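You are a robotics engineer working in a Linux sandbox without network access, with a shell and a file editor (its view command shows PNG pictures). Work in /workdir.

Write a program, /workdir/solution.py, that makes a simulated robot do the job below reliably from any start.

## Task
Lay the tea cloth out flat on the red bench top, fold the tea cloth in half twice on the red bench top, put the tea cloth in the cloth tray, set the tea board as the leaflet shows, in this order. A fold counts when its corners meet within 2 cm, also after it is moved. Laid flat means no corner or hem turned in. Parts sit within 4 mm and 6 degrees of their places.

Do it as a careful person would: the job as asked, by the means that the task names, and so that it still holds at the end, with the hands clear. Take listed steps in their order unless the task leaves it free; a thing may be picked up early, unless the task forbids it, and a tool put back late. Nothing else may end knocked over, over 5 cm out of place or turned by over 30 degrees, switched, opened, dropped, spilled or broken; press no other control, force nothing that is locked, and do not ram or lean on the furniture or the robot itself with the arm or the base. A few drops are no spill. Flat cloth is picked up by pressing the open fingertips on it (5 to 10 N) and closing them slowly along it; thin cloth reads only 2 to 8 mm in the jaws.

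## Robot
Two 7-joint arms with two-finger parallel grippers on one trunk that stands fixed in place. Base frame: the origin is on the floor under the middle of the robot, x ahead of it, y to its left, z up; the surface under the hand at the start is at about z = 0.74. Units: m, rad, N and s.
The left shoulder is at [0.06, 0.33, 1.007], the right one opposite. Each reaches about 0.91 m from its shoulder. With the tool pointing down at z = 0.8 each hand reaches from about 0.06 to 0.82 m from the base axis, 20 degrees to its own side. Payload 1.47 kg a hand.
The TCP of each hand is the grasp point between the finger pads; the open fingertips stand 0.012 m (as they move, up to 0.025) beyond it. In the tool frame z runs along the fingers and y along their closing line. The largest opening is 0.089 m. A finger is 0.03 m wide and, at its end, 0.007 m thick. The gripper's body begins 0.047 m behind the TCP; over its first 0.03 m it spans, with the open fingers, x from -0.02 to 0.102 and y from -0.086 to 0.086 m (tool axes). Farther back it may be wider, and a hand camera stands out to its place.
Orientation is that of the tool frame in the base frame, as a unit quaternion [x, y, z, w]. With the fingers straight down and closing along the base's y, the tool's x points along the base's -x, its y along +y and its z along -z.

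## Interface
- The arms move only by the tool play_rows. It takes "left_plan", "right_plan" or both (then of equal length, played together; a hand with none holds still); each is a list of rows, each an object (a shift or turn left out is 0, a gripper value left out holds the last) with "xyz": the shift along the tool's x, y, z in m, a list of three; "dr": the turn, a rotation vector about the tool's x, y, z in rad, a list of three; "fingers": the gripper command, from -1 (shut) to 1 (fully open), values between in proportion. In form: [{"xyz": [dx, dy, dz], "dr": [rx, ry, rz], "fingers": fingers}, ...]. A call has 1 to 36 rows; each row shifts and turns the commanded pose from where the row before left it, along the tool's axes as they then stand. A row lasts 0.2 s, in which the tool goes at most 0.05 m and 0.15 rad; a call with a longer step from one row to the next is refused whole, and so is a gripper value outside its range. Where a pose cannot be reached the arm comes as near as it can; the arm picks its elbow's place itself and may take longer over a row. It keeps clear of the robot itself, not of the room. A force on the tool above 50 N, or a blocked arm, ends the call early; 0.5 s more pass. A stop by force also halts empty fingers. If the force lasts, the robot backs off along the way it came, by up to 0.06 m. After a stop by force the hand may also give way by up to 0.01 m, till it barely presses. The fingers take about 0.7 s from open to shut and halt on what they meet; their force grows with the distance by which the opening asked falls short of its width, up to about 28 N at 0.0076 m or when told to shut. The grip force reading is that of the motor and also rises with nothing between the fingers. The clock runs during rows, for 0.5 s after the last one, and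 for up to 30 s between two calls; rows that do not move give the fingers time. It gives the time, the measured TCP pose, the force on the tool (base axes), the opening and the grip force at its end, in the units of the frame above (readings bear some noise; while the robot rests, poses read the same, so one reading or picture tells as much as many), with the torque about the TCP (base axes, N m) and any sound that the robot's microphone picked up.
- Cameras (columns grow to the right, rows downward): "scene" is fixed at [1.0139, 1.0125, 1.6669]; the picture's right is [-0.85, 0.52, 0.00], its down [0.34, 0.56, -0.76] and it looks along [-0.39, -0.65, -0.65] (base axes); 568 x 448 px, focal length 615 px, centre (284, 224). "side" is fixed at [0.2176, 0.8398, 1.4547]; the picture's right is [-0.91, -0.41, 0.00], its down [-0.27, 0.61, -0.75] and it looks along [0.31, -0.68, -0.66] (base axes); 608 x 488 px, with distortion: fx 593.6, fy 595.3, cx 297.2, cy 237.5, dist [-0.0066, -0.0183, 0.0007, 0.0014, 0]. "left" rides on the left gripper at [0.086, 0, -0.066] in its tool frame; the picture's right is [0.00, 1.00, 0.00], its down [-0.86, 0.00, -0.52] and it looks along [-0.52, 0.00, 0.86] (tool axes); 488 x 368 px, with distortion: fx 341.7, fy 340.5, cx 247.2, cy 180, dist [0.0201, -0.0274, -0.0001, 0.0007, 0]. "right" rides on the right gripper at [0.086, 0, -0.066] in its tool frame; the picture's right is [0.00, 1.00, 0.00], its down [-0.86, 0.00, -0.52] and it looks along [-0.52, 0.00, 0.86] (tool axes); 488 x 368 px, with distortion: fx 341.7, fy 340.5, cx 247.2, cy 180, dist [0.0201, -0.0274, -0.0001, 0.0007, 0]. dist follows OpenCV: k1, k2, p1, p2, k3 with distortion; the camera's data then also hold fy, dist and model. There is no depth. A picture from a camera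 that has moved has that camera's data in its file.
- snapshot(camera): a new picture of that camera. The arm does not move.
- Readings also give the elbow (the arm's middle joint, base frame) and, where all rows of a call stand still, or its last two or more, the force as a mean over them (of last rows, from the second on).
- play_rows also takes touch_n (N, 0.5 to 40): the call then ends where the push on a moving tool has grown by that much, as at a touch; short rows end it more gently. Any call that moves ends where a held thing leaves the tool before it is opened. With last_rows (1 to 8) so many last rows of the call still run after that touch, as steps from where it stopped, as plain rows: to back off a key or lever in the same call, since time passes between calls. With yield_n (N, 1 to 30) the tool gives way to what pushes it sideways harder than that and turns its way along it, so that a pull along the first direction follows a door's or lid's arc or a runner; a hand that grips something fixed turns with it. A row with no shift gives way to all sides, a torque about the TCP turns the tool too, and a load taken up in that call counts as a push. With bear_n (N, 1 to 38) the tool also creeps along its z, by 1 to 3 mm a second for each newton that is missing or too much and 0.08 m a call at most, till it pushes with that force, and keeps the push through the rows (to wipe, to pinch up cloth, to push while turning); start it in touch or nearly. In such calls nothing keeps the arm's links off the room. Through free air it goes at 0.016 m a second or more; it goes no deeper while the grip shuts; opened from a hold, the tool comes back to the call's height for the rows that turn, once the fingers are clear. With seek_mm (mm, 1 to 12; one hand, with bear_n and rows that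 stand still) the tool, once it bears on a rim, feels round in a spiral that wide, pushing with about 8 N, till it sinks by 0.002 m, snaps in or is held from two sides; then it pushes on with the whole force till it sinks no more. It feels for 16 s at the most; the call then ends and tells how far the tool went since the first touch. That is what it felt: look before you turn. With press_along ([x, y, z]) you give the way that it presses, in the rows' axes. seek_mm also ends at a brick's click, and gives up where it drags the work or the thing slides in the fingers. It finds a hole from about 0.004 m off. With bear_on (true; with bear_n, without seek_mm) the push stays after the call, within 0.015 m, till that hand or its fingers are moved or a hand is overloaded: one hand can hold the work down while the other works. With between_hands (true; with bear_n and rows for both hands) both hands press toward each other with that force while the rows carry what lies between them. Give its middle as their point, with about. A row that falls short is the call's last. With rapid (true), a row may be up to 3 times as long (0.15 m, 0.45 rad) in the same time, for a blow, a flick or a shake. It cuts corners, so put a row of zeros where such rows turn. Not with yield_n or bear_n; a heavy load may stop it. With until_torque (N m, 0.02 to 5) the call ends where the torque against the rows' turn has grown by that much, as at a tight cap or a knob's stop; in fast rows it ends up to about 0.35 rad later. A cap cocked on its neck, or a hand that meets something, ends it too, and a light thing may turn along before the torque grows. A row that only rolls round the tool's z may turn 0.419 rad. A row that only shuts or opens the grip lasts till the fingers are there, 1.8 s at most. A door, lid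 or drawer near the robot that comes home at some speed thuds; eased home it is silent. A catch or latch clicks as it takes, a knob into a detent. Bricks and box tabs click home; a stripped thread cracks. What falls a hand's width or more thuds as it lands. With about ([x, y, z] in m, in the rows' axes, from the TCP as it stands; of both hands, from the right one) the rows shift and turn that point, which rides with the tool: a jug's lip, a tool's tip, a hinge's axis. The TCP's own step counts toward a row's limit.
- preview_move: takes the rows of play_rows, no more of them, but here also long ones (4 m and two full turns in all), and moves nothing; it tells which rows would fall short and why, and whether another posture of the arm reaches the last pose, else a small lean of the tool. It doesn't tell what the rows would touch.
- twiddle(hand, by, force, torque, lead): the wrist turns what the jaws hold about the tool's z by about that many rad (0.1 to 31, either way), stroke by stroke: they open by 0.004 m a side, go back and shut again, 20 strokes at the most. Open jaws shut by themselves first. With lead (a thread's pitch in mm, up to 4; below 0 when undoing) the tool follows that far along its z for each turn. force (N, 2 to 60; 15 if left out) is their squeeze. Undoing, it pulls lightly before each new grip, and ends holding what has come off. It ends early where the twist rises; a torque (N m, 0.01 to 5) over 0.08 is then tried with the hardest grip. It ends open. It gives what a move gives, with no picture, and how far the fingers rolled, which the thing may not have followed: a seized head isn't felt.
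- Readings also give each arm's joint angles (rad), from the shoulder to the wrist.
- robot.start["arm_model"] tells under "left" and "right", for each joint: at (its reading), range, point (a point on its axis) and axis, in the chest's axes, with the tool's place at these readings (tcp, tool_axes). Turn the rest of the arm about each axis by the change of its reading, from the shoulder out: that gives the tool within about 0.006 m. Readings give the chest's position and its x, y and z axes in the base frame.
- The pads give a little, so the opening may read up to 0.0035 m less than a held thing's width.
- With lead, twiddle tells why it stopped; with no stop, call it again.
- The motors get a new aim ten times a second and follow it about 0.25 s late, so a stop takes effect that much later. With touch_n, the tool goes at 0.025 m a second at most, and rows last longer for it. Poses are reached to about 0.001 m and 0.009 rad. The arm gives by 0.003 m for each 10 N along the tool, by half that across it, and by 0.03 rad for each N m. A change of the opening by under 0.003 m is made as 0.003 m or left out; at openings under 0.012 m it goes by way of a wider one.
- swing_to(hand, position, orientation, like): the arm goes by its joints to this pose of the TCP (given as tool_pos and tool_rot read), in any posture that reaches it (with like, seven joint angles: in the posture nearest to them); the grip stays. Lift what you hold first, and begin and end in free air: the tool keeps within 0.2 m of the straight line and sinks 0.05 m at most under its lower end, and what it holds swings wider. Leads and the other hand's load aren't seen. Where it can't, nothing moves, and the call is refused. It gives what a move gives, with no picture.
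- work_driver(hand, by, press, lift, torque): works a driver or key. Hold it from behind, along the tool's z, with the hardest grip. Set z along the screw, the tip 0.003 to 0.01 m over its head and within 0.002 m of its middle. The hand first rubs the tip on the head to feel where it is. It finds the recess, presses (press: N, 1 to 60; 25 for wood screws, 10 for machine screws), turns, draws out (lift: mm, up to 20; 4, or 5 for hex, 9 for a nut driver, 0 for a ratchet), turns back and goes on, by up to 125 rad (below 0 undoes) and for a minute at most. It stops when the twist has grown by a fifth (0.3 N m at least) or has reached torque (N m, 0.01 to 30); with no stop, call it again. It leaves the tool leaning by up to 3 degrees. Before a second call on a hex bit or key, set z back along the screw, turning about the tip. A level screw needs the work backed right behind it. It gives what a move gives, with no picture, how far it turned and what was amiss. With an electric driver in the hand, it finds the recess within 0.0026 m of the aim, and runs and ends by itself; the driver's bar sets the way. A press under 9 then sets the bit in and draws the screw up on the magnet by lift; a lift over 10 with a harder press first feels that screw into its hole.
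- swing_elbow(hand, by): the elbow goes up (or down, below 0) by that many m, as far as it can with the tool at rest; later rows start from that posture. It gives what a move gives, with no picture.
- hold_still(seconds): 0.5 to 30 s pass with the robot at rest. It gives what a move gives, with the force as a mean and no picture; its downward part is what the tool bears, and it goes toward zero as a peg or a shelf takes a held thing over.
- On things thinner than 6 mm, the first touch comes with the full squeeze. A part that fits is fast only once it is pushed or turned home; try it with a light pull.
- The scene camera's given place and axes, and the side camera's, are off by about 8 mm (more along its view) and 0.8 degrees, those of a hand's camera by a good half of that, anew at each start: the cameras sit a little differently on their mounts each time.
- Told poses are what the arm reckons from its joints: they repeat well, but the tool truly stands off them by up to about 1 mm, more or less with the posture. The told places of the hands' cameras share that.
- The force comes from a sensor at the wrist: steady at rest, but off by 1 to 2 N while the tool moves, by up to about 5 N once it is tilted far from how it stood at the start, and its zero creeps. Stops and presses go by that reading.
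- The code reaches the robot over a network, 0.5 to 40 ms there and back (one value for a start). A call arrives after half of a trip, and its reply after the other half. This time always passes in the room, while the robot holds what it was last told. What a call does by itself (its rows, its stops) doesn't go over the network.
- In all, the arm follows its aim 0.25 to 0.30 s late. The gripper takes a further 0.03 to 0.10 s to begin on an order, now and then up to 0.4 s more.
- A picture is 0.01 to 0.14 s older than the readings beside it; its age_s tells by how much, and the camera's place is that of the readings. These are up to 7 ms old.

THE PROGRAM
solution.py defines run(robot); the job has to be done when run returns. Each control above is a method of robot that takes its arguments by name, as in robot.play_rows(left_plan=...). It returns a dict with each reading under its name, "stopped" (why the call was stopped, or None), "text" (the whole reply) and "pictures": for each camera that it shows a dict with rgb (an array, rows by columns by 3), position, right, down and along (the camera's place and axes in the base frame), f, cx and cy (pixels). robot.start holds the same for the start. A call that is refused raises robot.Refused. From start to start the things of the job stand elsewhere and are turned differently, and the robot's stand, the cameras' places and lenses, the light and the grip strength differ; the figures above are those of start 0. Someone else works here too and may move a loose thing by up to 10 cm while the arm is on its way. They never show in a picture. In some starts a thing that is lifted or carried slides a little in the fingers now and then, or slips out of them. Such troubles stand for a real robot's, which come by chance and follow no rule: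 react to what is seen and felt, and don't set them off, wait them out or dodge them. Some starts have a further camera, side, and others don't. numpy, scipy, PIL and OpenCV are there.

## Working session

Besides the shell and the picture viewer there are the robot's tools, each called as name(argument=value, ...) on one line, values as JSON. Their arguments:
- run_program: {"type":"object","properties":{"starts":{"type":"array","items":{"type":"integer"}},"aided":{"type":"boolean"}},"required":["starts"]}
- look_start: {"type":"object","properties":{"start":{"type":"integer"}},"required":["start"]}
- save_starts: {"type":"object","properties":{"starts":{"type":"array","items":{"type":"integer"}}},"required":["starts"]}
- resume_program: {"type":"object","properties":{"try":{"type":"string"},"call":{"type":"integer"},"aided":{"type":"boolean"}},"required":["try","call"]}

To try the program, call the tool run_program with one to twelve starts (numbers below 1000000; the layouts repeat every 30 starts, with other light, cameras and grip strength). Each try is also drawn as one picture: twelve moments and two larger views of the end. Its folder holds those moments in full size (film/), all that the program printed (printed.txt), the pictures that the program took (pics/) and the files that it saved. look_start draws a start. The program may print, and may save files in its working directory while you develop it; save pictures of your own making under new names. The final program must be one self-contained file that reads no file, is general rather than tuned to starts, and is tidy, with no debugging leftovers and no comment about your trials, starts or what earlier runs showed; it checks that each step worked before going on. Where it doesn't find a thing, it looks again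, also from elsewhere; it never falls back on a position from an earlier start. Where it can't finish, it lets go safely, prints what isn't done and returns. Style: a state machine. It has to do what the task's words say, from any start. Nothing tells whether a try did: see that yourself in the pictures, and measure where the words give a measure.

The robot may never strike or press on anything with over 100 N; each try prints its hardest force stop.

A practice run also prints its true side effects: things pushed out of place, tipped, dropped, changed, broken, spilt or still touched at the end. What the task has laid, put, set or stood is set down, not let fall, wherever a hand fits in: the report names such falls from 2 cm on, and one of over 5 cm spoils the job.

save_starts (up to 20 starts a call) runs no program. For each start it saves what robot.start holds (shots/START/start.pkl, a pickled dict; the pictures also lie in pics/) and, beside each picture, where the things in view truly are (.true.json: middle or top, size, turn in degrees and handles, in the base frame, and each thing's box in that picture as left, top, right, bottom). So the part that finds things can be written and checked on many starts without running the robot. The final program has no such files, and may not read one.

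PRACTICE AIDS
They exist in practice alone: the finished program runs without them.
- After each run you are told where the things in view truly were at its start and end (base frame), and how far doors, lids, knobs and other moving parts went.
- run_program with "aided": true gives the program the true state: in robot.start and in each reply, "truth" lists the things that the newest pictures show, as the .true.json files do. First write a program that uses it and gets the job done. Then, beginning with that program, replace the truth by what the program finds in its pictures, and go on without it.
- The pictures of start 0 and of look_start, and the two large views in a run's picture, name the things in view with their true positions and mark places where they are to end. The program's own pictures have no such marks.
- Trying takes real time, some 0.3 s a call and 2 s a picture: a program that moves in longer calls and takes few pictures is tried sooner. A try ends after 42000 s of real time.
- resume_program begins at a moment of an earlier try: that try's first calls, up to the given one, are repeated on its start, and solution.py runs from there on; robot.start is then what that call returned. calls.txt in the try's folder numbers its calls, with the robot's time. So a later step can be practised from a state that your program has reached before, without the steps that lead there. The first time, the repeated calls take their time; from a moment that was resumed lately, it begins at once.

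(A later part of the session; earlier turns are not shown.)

run_program(starts=[241,242,245,247,250,251,252,255,259,261,263,269], aided=true)

```text
start 241: the program ran to its end; ended at 1106 s after 542 calls; force stops 0; side effects: none; picture: runs/083_start241/film.png
truly, at the start (base frame, m): tea cloth middle [0.559, 0.227, 0.76], its own corners [[0.513, 0.313, 0.742], [0.502, 0.216, 0.742], [0.499, 0.16, 0.741], [0.644, 0.213, 0.741]], 24% lying open; red bench top top [0.675, 0.28, 0.74], turned -90.0 degrees; tray top [0.628, 0.624, 0.745], turned -96.0 degrees; tea board middle [0.4, 0.598, 0.751], turned -91.0 degrees; brewing pot middle [0.352, 0.044, 0.771], turned -131.0 degrees; leaf caddy middle [0.545, 0.119, 0.772], turned 142.0 degrees; tasting cup middle [0.385, 0.386, 0.759], turned 25.0 degrees; tasting cup middle [0.429, -0.111, 0.759], turned -3.0 degrees; tasting cup middle [0.518, -0.26, 0.759], turned 180.0 degrees; tasting cup middle [0.628, -0.046, 0.759], turned -149.0 degrees; tea strainer middle [0.575, 0.03, 0.762], turned 90.0 degrees; pot lid middle [0.382, 0.156, 0.755], turned -10.0 degrees; cloth tray middle [0.628, 0.624, 0.749], turned -96.0 degrees
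truly, at the end (base frame, m): tea cloth middle [0.625, 0.626, 0.75], its own corners [[0.569, 0.695, 0.762], [0.569, 0.702, 0.76], [0.57, 0.705, 0.75], [0.564, 0.699, 0.746]], 27% lying open; red bench top top [0.675, 0.28, 0.74], turned -90.0 degrees; tray top [0.635, 0.624, 0.745], turned -96.0 degrees; tea board middle [0.4, 0.598, 0.751], turned -91.0 degrees; brewing pot middle [0.44, 0.34, 0.771], turned -97.0 degrees; leaf caddy middle [0.54, 0.38, 0.772], turned -119.0 degrees; tasting cup middle [0.385, 0.386, 0.759], turned 25.0 degrees; tasting cup middle [0.621, 0.42, 0.759], turned 91.0 degrees; tasting cup middle [0.581, -0.26, 0.759], turned 179.0 degrees; tasting cup middle [0.64, 0.339, 0.759], turned -102.0 degrees; tea strainer middle [0.46, 0.42, 0.762], turned 157.0 degrees; pot lid middle [0.38, 0.26, 0.755], turned 6.0 degrees; cloth tray middle [0.635, 0.624, 0.749], turned -96.0 degrees

start 242: the program ran to its end; ended at 1117 s after 590 calls; force stops 0; side effects: tc cloth is still touched; picture: runs/083_start242/film.png
truly, at the start (base frame, m): tea cloth middle [0.424, 0.334, 0.759], its own corners [[0.407, 0.413, 0.743], [0.387, 0.328, 0.741], [0.393, 0.232, 0.741], [0.518, 0.34, 0.741]], 22% lying open; red bench top top [0.575, 0.28, 0.74], turned -90.0 degrees; tray top [0.554, 0.641, 0.745], turned -116.0 degrees; tea board middle [0.299, 0.61, 0.751], turned -94.0 degrees; brewing pot middle [0.317, 0.136, 0.771], turned -165.0 degrees; leaf caddy middle [0.346, -0.098, 0.772], turned -159.0 degrees; tasting cup middle [0.232, 0.026, 0.759], turned -165.0 degrees; tasting cup middle [0.417, 0.095, 0.759], turned 100.0 degrees; tasting cup middle [0.251, -0.13, 0.759], turned 33.0 degrees; tasting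 cup middle [0.302, 0.021, 0.759], turned -10.0 degrees; tea strainer middle [0.578, -0.057, 0.762], turned 58.0 degrees; pot lid middle [0.278, 0.4, 0.755], turned -163.0 degrees; cloth tray middle [0.554, 0.641, 0.749], turned -116.0 degrees; leaflet middle [0.84, 0.262, 0.873], turned -90.0 degrees
truly, at the end (base frame, m): tea cloth middle [0.479, -0.065, 0.971], its own corners [[0.485, -0.093, 1.145], [0.504, -0.131, 0.921], [0.415, -0.071, 0.783], [0.536, -0.137, 0.926]], 9% lying open; red bench top top [0.575, 0.28, 0.74], turned -90.0 degrees; tray top [0.554, 0.641, 0.745], turned -116.0 degrees; tea board middle [0.299, 0.61, 0.751], turned -94.0 degrees; brewing pot middle [0.24, 0.317, 0.771], turned -140.0 degrees; leaf caddy middle [0.301, -0.259, 0.772], turned -171.0 degrees; tasting cup middle [0.232, 0.026, 0.759], turned -165.0 degrees; tasting cup middle [0.6, 0.281, 0.759], turned 129.0 degrees; tasting cup middle [0.379, 0.261, 0.759], turned 88.0 degrees; tasting cup middle [0.278, 0.257, 0.759], turned 30.0 degrees; tea strainer middle [0.619, 0.381, 0.762], turned 100.0 degrees; pot lid middle [0.278, 0.4, 0.755], turned -163.0 degrees
draw_hem: a move was stopped: stopped in row 10 (right hand): the arm was blocked (forearm on something outside); the commanded pose is now the measured one
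letting go: a move was stopped: stopped in row 3 (right hand): the arm was blocked; the commanded pose is now the measured one
hang: no tip of the hanging cloth shows

start 245: the program ran to its end; ended at 1157 s after 563 calls; force stops 0; side effects: tc cloth is still touched; picture: runs/083_start245/film.png
truly, at the start (base frame, m): tea cloth middle [0.573, 0.291, 0.756], its own corners [[0.555, 0.385, 0.747], [0.529, 0.293, 0.741], [0.51, 0.202, 0.741], [0.673, 0.295, 0.741]], 30% lying open; red bench top top [0.675, 0.28, 0.74], turned -90.0 degrees; tray top [0.64, 0.519, 0.745], turned -81.0 degrees; tea board middle [0.405, 0.591, 0.751], turned -94.0 degrees; brewing pot middle [0.52, 0.038, 0.771], turned -34.0 degrees; leaf caddy middle [0.507, -0.207, 0.772], turned -29.0 degrees; tasting cup middle [0.378, 0.143, 0.759], turned 106.0 degrees; tasting cup middle [0.688, 0.05, 0.759], turned -54.0 degrees; tasting cup middle [0.392, -0.092, 0.759], turned -167.0 degrees; tasting cup middle [0.519, -0.049, 0.759], turned -100.0 degrees; tea strainer middle [0.646, -0.054, 0.762], turned -55.0 degrees; pot lid middle [0.642, 0.194, 0.755], turned -4.0 degrees; cloth tray middle [0.64, 0.519, 0.749], turned -81.0 degrees
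truly, at the end (base frame, m): tea cloth middle [0.328, 0.015, 0.751], its own corners [[0.346, -0.164, 0.756], [0.326, 0.073, 0.765], [0.363, 0.172, 0.748], [0.384, 0.081, 0.754]], 28% lying open; red bench top top [0.675, 0.28, 0.74], turned -90.0 degrees; tray top [0.64, 0.519, 0.745], turned -81.0 degrees; tea board middle [0.405, 0.591, 0.751], turned -94.0 degrees; brewing pot middle [0.561, 0.719, 0.771], turned 37.0 degrees; leaf caddy middle [0.581, -0.259, 0.772], turned -37.0 degrees; tasting cup middle [0.342, 0.359, 0.759], turned 144.0 degrees; tasting cup middle [0.421, 0.279, 0.759], turned -39.0 degrees; tasting cup middle [0.581, -0.359, 0.759], turned 142.0 degrees; tasting cup middle [0.742, -0.179, 0.759], turned -130.0 degrees; tea strainer middle [0.341, 0.259, 0.762], turned -37.0 degrees; pot lid middle [0.442, 0.379, 0.755], turned 41.0 degrees

start 247: the program ran to its end; ended at 1116 s after 505 calls; force stops 0; side effects: none; picture: runs/083_start247/film.png
truly, at the start (base frame, m): tea cloth middle [0.622, 0.405, 0.758], its own corners [[0.636, 0.487, 0.746], [0.574, 0.431, 0.743], [0.559, 0.336, 0.741], [0.704, 0.379, 0.741]], 22% lying open; red bench top top [0.725, 0.38, 0.74], turned -90.0 degrees; tray top [0.678, 0.738, 0.745], turned -79.0 degrees; tea board middle [0.45, 0.727, 0.751], turned -90.0 degrees; brewing pot middle [0.664, 0.238, 0.771], turned -24.0 degrees; leaf caddy middle [0.517, 0.163, 0.772], turned 164.0 degrees; tasting cup middle [0.624, 0.001, 0.759], turned 120.0 degrees; tasting cup middle [0.41, 0.315, 0.759], turned 118.0 degrees; tasting cup middle [0.536, 0.042, 0.759], turned 52.0 degrees; tasting cup middle [0.451, -0.056, 0.759], turned 16.0 degrees; tea strainer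 middle [0.667, 0.098, 0.762], turned -138.0 degrees; pot lid middle [0.532, -0.077, 0.755], turned -9.0 degrees
truly, at the end (base frame, m): tea cloth middle [0.537, -0.02, 0.743], its own corners [[0.649, 0.134, 0.742], [0.397, 0.129, 0.741], [0.397, -0.165, 0.741], [0.626, -0.148, 0.742]], 89% lying open; red bench top top [0.725, 0.38, 0.74], turned -90.0 degrees; tray top [0.678, 0.738, 0.745], turned -79.0 degrees; tea board middle [0.45, 0.727, 0.751], turned -90.0 degrees; brewing pot middle [0.46, 0.401, 0.771], turned -5.0 degrees; leaf caddy middle [0.379, 0.46, 0.772], turned -153.0 degrees; tasting cup middle [0.48, 0.5, 0.759], turned 173.0 degrees; tasting cup middle [0.41, 0.315, 0.759], turned 118.0 degrees; tasting cup middle [0.379, 0.919, 0.759], turned 145.0 degrees; tasting cup middle [0.399, 0.54, 0.759], turned 92.0 degrees; tea strainer middle [0.7, 0.521, 0.762], turned -100.0 degrees; pot lid middle [0.619, 0.56, 0.755], turned 54.0 degrees

start 250: the program ran to its end; ended at 1105 s after 605 calls; force stops 1, the hardest at 50 N; side effects: none; picture: runs/083_start250/film.png
truly, at the start (base frame, m): tea cloth middle [0.414, 0.09, 0.759], its own corners [[0.393, 0.176, 0.748], [0.357, 0.097, 0.75], [0.357, 0.002, 0.741], [0.526, 0.127, 0.741]], 28% lying open; red bench top top [0.625, 0.13, 0.74], turned -90.0 degrees; tray top [0.687, 0.433, 0.745], turned -117.0 degrees; tea board middle [0.349, 0.358, 0.751], turned 84.0 degrees; brewing pot middle [0.559, -0.043, 0.771], turned 21.0 degrees; leaf caddy middle [0.449, -0.247, 0.772], turned 27.0 degrees; tasting cup middle [0.304, -0.073, 0.759], turned -35.0 degrees; tasting cup middle [0.412, -0.327, 0.759], turned -89.0 degrees; tasting cup middle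 [0.562, -0.313, 0.759], turned 28.0 degrees; tasting cup middle [0.398, -0.127, 0.759], turned -48.0 degrees; tea strainer middle [0.551, -0.151, 0.762], turned -20.0 degrees; pot lid middle [0.399, -0.043, 0.755], turned -143.0 degrees
truly, at the end (base frame, m): tea cloth middle [0.693, 0.429, 0.75], its own corners [[0.604, 0.4, 0.746], [0.591, 0.403, 0.746], [0.594, 0.405, 0.748], [0.612, 0.393, 0.746]], 28% lying open; red bench top top [0.625, 0.13, 0.74], turned -90.0 degrees; tray top [0.69, 0.441, 0.745], turned -117.0 degrees; tea board middle [0.349, 0.359, 0.751], turned 84.0 degrees; brewing pot middle [0.306, 0.315, 0.783], turned 48.0 degrees; leaf caddy middle [0.455, -0.359, 0.772], turned 9.0 degrees; tasting cup middle [0.501, 0.28, 0.759], turned 18.0 degrees; tasting cup middle [0.301, -0.301, 0.759], turned -97.0 degrees; tasting cup middle [0.562, -0.313, 0.759], turned 28.0 degrees; tasting cup middle [0.357, -0.38, 0.759], turned -84.0 degrees; tea strainer middle [0.305, 0.316, 0.8], turned 24.0 degrees; pot lid middle [0.305, 0.317, 0.825], turned -54.0 degrees
the lid is not in its place
set_board: the lid is not in view
set_board: the lid is not in view
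set_board: the lid is not in view
set_board: the lid is not in view

start 251: the program ran to its end; ended at 1106 s after 565 calls; force stops 2, the hardest at 58 N; side effects: none; picture: runs/083_start251/film.png
truly, at the start (base frame, m): tea cloth middle [0.628, 0.248, 0.76], its own corners [[0.579, 0.334, 0.744], [0.582, 0.239, 0.741], [0.6, 0.152, 0.741], [0.715, 0.278, 0.741]], 23% lying open; red bench top top [0.725, 0.23, 0.74], turned -90.0 degrees; tray top [0.764, 0.461, 0.745], turned -114.0 degrees; tea board middle [0.44, 0.548, 0.751], turned -83.0 degrees; brewing pot middle [0.592, -0.186, 0.771], turned -39.0 degrees; leaf caddy middle [0.444, -0.032, 0.772], turned 96.0 degrees; tasting cup middle [0.446, 0.089, 0.759], turned -67.0 degrees; tasting cup middle [0.57, -0.016, 0.759], turned 34.0 degrees; tasting cup middle [0.714, -0.028, 0.759], turned -129.0 degrees; tasting cup middle [0.719, 0.202, 0.759], turned -97.0 degrees; tea strainer middle [0.394, -0.115, 0.762], turned -55.0 degrees; pot lid middle [0.445, 0.21, 0.755], turned 55.0 degrees
truly, at the end (base frame, m): tea cloth middle [0.774, 0.465, 0.75], its own corners [[0.87, 0.496, 0.746], [0.861, 0.495, 0.748], [0.862, 0.497, 0.762], [0.829, 0.484, 0.746]], 26% lying open; red bench top top [0.725, 0.23, 0.74], turned -90.0 degrees; tray top [0.762, 0.457, 0.745], turned -115.0 degrees; tea board middle [0.44, 0.548, 0.751], turned -83.0 degrees; brewing pot middle [0.381, 0.28, 0.771], turned 9.0 degrees; leaf caddy middle [0.521, 0.36, 0.772], turned -125.0 degrees; tasting cup middle [0.422, 0.36, 0.759], turned -20.0 degrees; tasting cup middle [0.581, 0.54, 0.759], turned 91.0 degrees; tasting cup middle [0.481, 0.3, 0.759], turned -106.0 degrees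; tasting cup middle [0.719, 0.202, 0.759], turned -97.0 degrees; tea strainer middle [0.6, -0.32, 0.762], turned -87.0 degrees; pot lid middle [0.445, 0.21, 0.755], turned 55.0 degrees
open_kite: a move was stopped: stopped in row 19 (right hand): the force on the tool passed its limit at 58 N (the readings are from after the stop) (hand on the other arm); the commanded pose is now the measured one

start 252: the program ran to its end; ended at 1105 s after 536 calls; force stops 0; side effects: none; picture: runs/083_start252/film.png
truly, at the start (base frame, m): tea cloth middle [0.553, 0.324, 0.758], its own corners [[0.533, 0.417, 0.743], [0.497, 0.333, 0.741], [0.488, 0.249, 0.741], [0.655, 0.351, 0.741]], 28% lying open; red bench top top [0.675, 0.28, 0.74], turned -90.0 degrees; tray top [0.662, 0.624, 0.745], turned -60.0 degrees; tea board middle [0.384, 0.574, 0.751], turned -97.0 degrees; brewing pot middle [0.589, -0.127, 0.771], turned -39.0 degrees; leaf caddy middle [0.372, 0.29, 0.772], turned 89.0 degrees; tasting cup middle [0.545, -0.236, 0.759], turned -100.0 degrees; tasting cup middle [0.432, 0.162, 0.759], turned 61.0 degrees; tasting cup middle [0.473, -0.131, 0.759], turned -133.0 degrees; tasting cup middle [0.335, 0.148, 0.759], turned 1.0 degrees; tea strainer middle [0.596, 0.093, 0.762], turned -179.0 degrees; pot lid middle [0.495, -0.007, 0.755], turned -23.0 degrees
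truly, at the end (base frame, m): tea cloth middle [0.402, 0.032, 0.748], its own corners [[0.566, 0.117, 0.758], [0.302, 0.086, 0.761], [0.323, -0.112, 0.741], [0.332, 0.132, 0.741]], 43% lying open; red bench top top [0.675, 0.28, 0.74], turned -90.0 degrees; tray top [0.662, 0.624, 0.745], turned -60.0 degrees; tea board middle [0.384, 0.574, 0.751], turned -97.0 degrees; brewing pot middle [0.54, 0.28, 0.771], turned -5.0 degrees; leaf caddy middle [0.372, 0.29, 0.772], turned 89.0 degrees; tasting cup middle [0.578, -0.241, 0.759], turned -99.0 degrees; tasting cup middle [0.499, 0.48, 0.759], turned 47.0 degrees; tasting cup middle [0.419, 0.359, 0.759], turned -80.0 degrees; tasting cup middle [0.341, 0.379, 0.759], turned 34.0 degrees; tea strainer middle [0.481, 0.759, 0.762], turned -109.0 degrees; pot lid middle [0.679, -0.241, 0.755], turned -51.0 degrees; cloth tray middle [0.662, 0.624, 0.749], turned -60.0 degrees
draw_hem: the left hand fell short
open_kite: the cloth does not open from this corner

start 255: the program ran to its end; ended at 1108 s after 593 calls; force stops 0; side effects: none; picture: runs/083_start255/film.png
truly, at the start (base frame, m): tea cloth middle [0.482, 0.211, 0.76], its own corners [[0.463, 0.308, 0.743], [0.443, 0.218, 0.741], [0.44, 0.113, 0.741], [0.557, 0.185, 0.741]], 19% lying open; red bench top top [0.575, 0.23, 0.74], turned -90.0 degrees; tray top [0.516, 0.551, 0.745], turned -94.0 degrees; tea board middle [0.288, 0.514, 0.751], turned -85.0 degrees; brewing pot middle [0.24, 0.064, 0.771], turned -74.0 degrees; leaf caddy middle [0.359, -0.163, 0.772], turned 44.0 degrees; tasting cup middle [0.189, 0.148, 0.759], turned -170.0 degrees; tasting cup middle [0.319, 0.001, 0.759], turned -114.0 degrees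; tasting cup middle [0.448, -0.217, 0.759], turned -163.0 degrees; tasting cup middle [0.52, 0.097, 0.759], turned 98.0 degrees; tea strainer middle [0.223, -0.05, 0.762], turned 58.0 degrees; pot lid middle [0.441, -0.048, 0.755], turned 89.0 degrees; cloth tray middle [0.516, 0.551, 0.749], turned -94.0 degrees; leaflet middle [0.716, 0.172, 0.873], turned -85.0 degrees
truly, at the end (base frame, m): tea cloth middle [0.511, 0.539, 0.75], its own corners [[0.44, 0.6, 0.747], [0.442, 0.604, 0.749], [0.447, 0.618, 0.761], [0.442, 0.603, 0.765]], 26% lying open; red bench top top [0.575, 0.23, 0.74], turned -90.0 degrees; tray top [0.52, 0.55, 0.745], turned -94.0 degrees; tea board middle [0.288, 0.514, 0.751], turned -85.0 degrees; brewing pot middle [0.321, 0.566, 0.783], turned -35.0 degrees; leaf caddy middle [0.241, -0.24, 0.772], turned 30.0 degrees; tasting cup middle [0.24, 0.301, 0.759], turned 178.0 degrees; tasting cup middle [0.24, 0.7, 0.759], turned 1.0 degrees; tasting cup middle [0.241, -0.32, 0.759], turned 177.0 degrees; tasting cup middle [0.32, 0.722, 0.759], turned -145.0 degrees; tea strainer middle [0.321, 0.567, 0.8], turned -179.0 degrees; pot lid middle [0.322, 0.567, 0.825], turned -177.0 degrees; cloth tray middle [0.52, 0.55, 0.749], turned -94.0 degrees
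clear: a move was stopped: stopped in row 9 (left hand): the held thing left the tool; the commanded pose is now the measured one
the lid is not in its place
set_board: the lid is not in view
set_board: the lid is not where it was

start 259: the program ran to its end; ended at 1111 s after 554 calls; force stops 0; side effects: none; picture: runs/083_start259/film.png
truly, at the start (base frame, m): tea cloth middle [0.513, 0.277, 0.772], its own corners [[0.499, 0.378, 0.741], [0.469, 0.29, 0.751], [0.454, 0.177, 0.789], [0.584, 0.296, 0.742]], 21% lying open; red bench top top [0.725, 0.33, 0.74], turned -90.0 degrees; tray top [0.743, 0.666, 0.745], turned -115.0 degrees; tea board middle [0.434, 0.589, 0.751], turned -85.0 degrees; brewing pot middle [0.489, 0.17, 0.771], turned 23.0 degrees; leaf caddy middle [0.42, 0.052, 0.772], turned -146.0 degrees; tasting cup middle [0.587, 0.095, 0.759], turned -42.0 degrees; tasting cup middle [0.496, -0.021, 0.759], turned -179.0 degrees; tasting cup middle [0.714, 0.193, 0.759], turned 167.0 degrees; tasting cup middle [0.615, -0.06, 0.759], turned -145.0 degrees; tea strainer middle [0.463, -0.167, 0.762], turned 120.0 degrees; pot lid middle [0.422, 0.328, 0.755], turned 110.0 degrees
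truly, at the end (base frame, m): tea cloth middle [0.526, 0.006, 0.743], its own corners [[0.667, -0.147, 0.741], [0.376, -0.132, 0.743], [0.389, 0.158, 0.743], [0.624, 0.07, 0.741]], 93% lying open; red bench top top [0.725, 0.33, 0.74], turned -90.0 degrees; tray top [0.743, 0.666, 0.745], turned -115.0 degrees; tea board middle [0.434, 0.589, 0.751], turned -85.0 degrees; brewing pot middle [0.561, 0.39, 0.771], turned -85.0 degrees; leaf caddy middle [0.38, 0.4, 0.772], turned -96.0 degrees; tasting cup middle [0.72, 0.4, 0.759], turned -12.0 degrees; tasting cup middle [0.383, 0.265, 0.759], turned -160.0 degrees; tasting cup middle [0.719, 0.26, 0.759], turned 173.0 degrees; tasting cup middle [0.639, 0.46, 0.759], turned -96.0 degrees; tea strainer middle [0.638, 0.345, 0.762], turned 169.0 degrees; pot lid middle [0.422, 0.328, 0.755], turned 110.0 degrees
clear: the grip on the cup is not right
shift_heap: a move was stopped: stopped in row 23 (left hand): the held thing left the tool; the commanded pose is now the measured one
draw_hem: the left hand fell short
letting go: the left hand fell short
lay_anew: a move was stopped: stopped in row 8 (right hand): the arm was blocked (forearm on something outside); the commanded pose is now the measured one
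letting go: a move was stopped: stopped in row 2 (right hand): the arm was blocked (forearm on something outside); the commanded pose is now the measured one
draw_hem: a move was stopped: stopped in row 13 (right hand): the arm was blocked; the commanded pose is now the measured one
letting go: a move was stopped: stopped in row 3 (right hand): the arm was blocked (forearm on something outside); the commanded pose is now the measured one

start 261: the program ran to its end; ended at 1014 s after 532 calls; force stops 0; side effects: none; picture: runs/083_start261/film.png
truly, at the start (base frame, m): tea cloth middle [0.551, 0.237, 0.757], its own corners [[0.525, 0.33, 0.745], [0.505, 0.234, 0.741], [0.496, 0.142, 0.741], [0.656, 0.241, 0.741]], 27% lying open; red bench top top [0.625, 0.23, 0.74], turned -90.0 degrees; tray top [0.606, 0.529, 0.745], turned -107.0 degrees; tea board middle [0.359, 0.46, 0.751], turned -88.0 degrees; brewing pot middle [0.464, 0.011, 0.771], turned -36.0 degrees; leaf caddy middle [0.591, 0.017, 0.772], turned 59.0 degrees; tasting cup middle [0.341, 0.242, 0.759], turned -97.0 degrees; tasting cup middle [0.262, 0.276, 0.759], turned 67.0 degrees; tasting cup middle [0.571, -0.225, 0.759], turned -137.0 degrees; tasting cup middle [0.543, -0.069, 0.759], turned 84.0 degrees; tea strainer middle [0.388, -0.188, 0.762], turned -130.0 degrees; pot lid middle [0.712, -0.082, 0.755], turned -31.0 degrees; cloth tray middle [0.606, 0.529, 0.749], turned -107.0 degrees
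truly, at the end (base frame, m): tea cloth middle [0.607, 0.52, 0.75], its own corners [[0.521, 0.476, 0.749], [0.511, 0.478, 0.753], [0.514, 0.482, 0.752], [0.527, 0.473, 0.746]], 27% lying open; red bench top top [0.625, 0.23, 0.74], turned -90.0 degrees; tray top [0.607, 0.532, 0.745], turned -107.0 degrees; tea board middle [0.351, 0.454, 0.751], turned -88.0 degrees; brewing pot middle [0.387, 0.503, 0.783], turned 30.0 degrees; leaf caddy middle [0.391, 0.408, 0.784], turned 103.0 degrees; tasting cup middle [0.31, 0.55, 0.771], turned -49.0 degrees; tasting cup middle [0.313, 0.486, 0.771], turned 130.0 degrees; tasting cup middle [0.316, 0.358, 0.771], turned -110.0 degrees; tasting cup middle [0.314, 0.421, 0.771], turned 76.0 degrees; tea strainer middle [0.388, 0.505, 0.8], turned -44.0 degrees; pot lid middle [0.389, 0.505, 0.825], turned 41.0 degrees; cloth tray middle [0.607, 0.532, 0.749], turned -107.0 degrees

start 263: the program ran to its end; ended at 1106 s after 558 calls; force stops 0; side effects: none; picture: runs/083_start263/film.png
truly, at the start (base frame, m): tea cloth middle [0.511, 0.334, 0.759], its own corners [[0.506, 0.424, 0.746], [0.461, 0.354, 0.741], [0.454, 0.278, 0.745], [0.617, 0.339, 0.741]], 24% lying open; red bench top top [0.625, 0.33, 0.74], turned -90.0 degrees; tray top [0.669, 0.596, 0.745], turned -98.0 degrees; tea board middle [0.349, 0.627, 0.751], turned -93.0 degrees; brewing pot middle [0.589, 0.198, 0.771], turned 131.0 degrees; leaf caddy middle [0.319, -0.038, 0.772], turned -159.0 degrees; tasting cup middle [0.342, 0.333, 0.759], turned 35.0 degrees; tasting cup middle [0.342, -0.188, 0.759], turned -114.0 degrees; tasting cup middle [0.364, 0.126, 0.759], turned 62.0 degrees; tasting cup middle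 [0.477, 0.017, 0.759], turned -6.0 degrees; tea strainer middle [0.501, -0.15, 0.762], turned -71.0 degrees; pot lid middle [0.358, 0.209, 0.755], turned 15.0 degrees; leaflet middle [0.84, 0.204, 0.873], turned -109.0 degrees; cloth tray middle [0.669, 0.596, 0.749], turned -98.0 degrees
truly, at the end (base frame, m): tea cloth middle [0.454, -0.058, 0.742], its own corners [[0.312, 0.092, 0.744], [0.302, -0.143, 0.747], [0.594, -0.159, 0.747], [0.605, 0.079, 0.742]], 88% lying open; red bench top top [0.625, 0.33, 0.74], turned -90.0 degrees; tray top [0.669, 0.596, 0.745], turned -98.0 degrees; tea board middle [0.349, 0.627, 0.751], turned -93.0 degrees; brewing pot middle [0.68, 0.379, 0.771], turned 161.0 degrees; leaf caddy middle [0.462, 0.221, 0.772], turned -124.0 degrees; tasting cup middle [0.342, 0.333, 0.759], turned 35.0 degrees; tasting cup middle [0.38, 0.42, 0.759], turned -36.0 degrees; tasting cup middle [0.281, 0.283, 0.759], turned 74.0 degrees; tasting cup middle [0.501, 0.78, 0.759], turned 77.0 degrees; tea strainer middle [0.723, -0.141, 0.762], turned -77.0 degrees; pot lid middle [0.358, 0.209, 0.755], turned 15.0 degrees; cloth tray middle [0.669, 0.596, 0.749], turned -98.0 degrees
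clear: the grip on the caddy is not right

start 269: the program ran to its end; ended at 1170 s after 578 calls; force stops 0; side effects: none; picture: runs/083_start269/film.png
truly, at the start (base frame, m): tea cloth middle [0.496, -0.135, 0.758], its own corners [[0.48, -0.046, 0.75], [0.439, -0.127, 0.745], [0.437, -0.219, 0.741], [0.611, -0.11, 0.741]], 25% lying open; red bench top top [0.675, -0.12, 0.74], turned -90.0 degrees; tray top [0.731, 0.177, 0.745], turned -99.0 degrees; tea board middle [0.399, 0.239, 0.751], turned -94.0 degrees; brewing pot middle [0.512, -0.354, 0.771], turned 55.0 degrees; leaf caddy middle [0.389, -0.379, 0.772], turned -7.0 degrees; tasting cup middle [0.332, 0.011, 0.759], turned 18.0 degrees; tasting cup middle [0.351, -0.623, 0.759], turned 91.0 degrees; tasting cup middle [0.369, -0.228, 0.759], turned 51.0 degrees; tasting cup middle [0.382, -0.469, 0.759], turned 95.0 degrees; tea strainer middle [0.65, -0.438, 0.762], turned 83.0 degrees; pot lid middle [0.503, -0.507, 0.755], turned -164.0 degrees; cloth tray middle [0.731, 0.177, 0.749], turned -99.0 degrees
truly, at the end (base frame, m): tea cloth middle [0.532, -0.171, 0.749], its own corners [[0.407, -0.278, 0.742], [0.599, -0.233, 0.752], [0.622, 0.013, 0.751], [0.622, -0.252, 0.741]], 41% lying open; red bench top top [0.675, -0.12, 0.74], turned -90.0 degrees; tray top [0.731, 0.177, 0.745], turned -99.0 degrees; tea board middle [0.399, 0.239, 0.751], turned -94.0 degrees; brewing pot middle [0.601, -0.521, 0.771], turned 37.0 degrees; leaf caddy middle [0.44, -0.582, 0.772], turned -33.0 degrees; tasting cup middle [0.54, 0.32, 0.759], turned 67.0 degrees; tasting cup middle [0.351, -0.623, 0.759], turned 91.0 degrees; tasting cup middle [0.521,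 0.42, 0.759], turned 88.0 degrees; tasting cup middle [0.38, -0.502, 0.759], turned 102.0 degrees; tea strainer middle [0.65, -0.438, 0.762], turned 83.0 degrees; pot lid middle [0.503, -0.507, 0.755], turned -164.0 degrees
open_kite: a call was refused: it found no way there; nothing moved
```

```bash
cd /workdir; ls dev; wc dev/m_*.py dev/head* dev/x_dbg.py; cat dev/mk.sh
```

```text
base0.py
cols.sh
e1.py
e10.py
e11.py
e12.py
e13.py
e14.py
e15.py
e16.py
e17.py
e18.py
e19.py
e2.py
e20.py
e21.py
e22.py
e23.py
e24.py
e25.py
e26.py
e26_good.py
e27.py
e28.py
e29.py
e3.py
e30.py
e31.py
e4.py
e5.py
e6.py
e7.py
e8.py
e9.py
ed.py
head.py
held.py
hems.py
kite.py
last.sh
lay.py
ld.py
lib.py
m_arm.py
m_bench.py
m_cloth.py
m_geo.py
m_job.py
m_parts.py
m_view.py
mk.sh
mock.py
mock2.py
mock3.py
mont.py
mounts071.pkl
names.py
old_cloth.py
osh.sh
pics.sh
rows.sh
seq.sh
show.sh
t1.py
t2.py
tipshow.py
tuck.py
variant.txt
vis0.py
x_cloth.py
x_dbg.py
x_truth.py
zoom.py
   129    674   6506 dev/m_arm.py
   317   2309  18633 dev/m_bench.py
   746   5112  41707 dev/m_cloth.py
   147    779   5512 dev/m_geo.py
   210    919   9276 dev/m_job.py
   269   1881  15510 dev/m_parts.py
   101    622   5110 dev/m_view.py
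    11     91    764 dev/head.py
   138   1169   9259 dev/x_dbg.py
  2068  13556 112277 total
#!/bin/bash
cd /workdir/dev; cat head.py m_geo.py m_arm.py m_view.py m_bench.py m_parts.py m_cloth.py m_job.py x_dbg.py "$@" > ../solution.py; python3 -m py_compile ../solution.py && rm -rf ../__pycache__
python3 /workdir/dev/names.py
```

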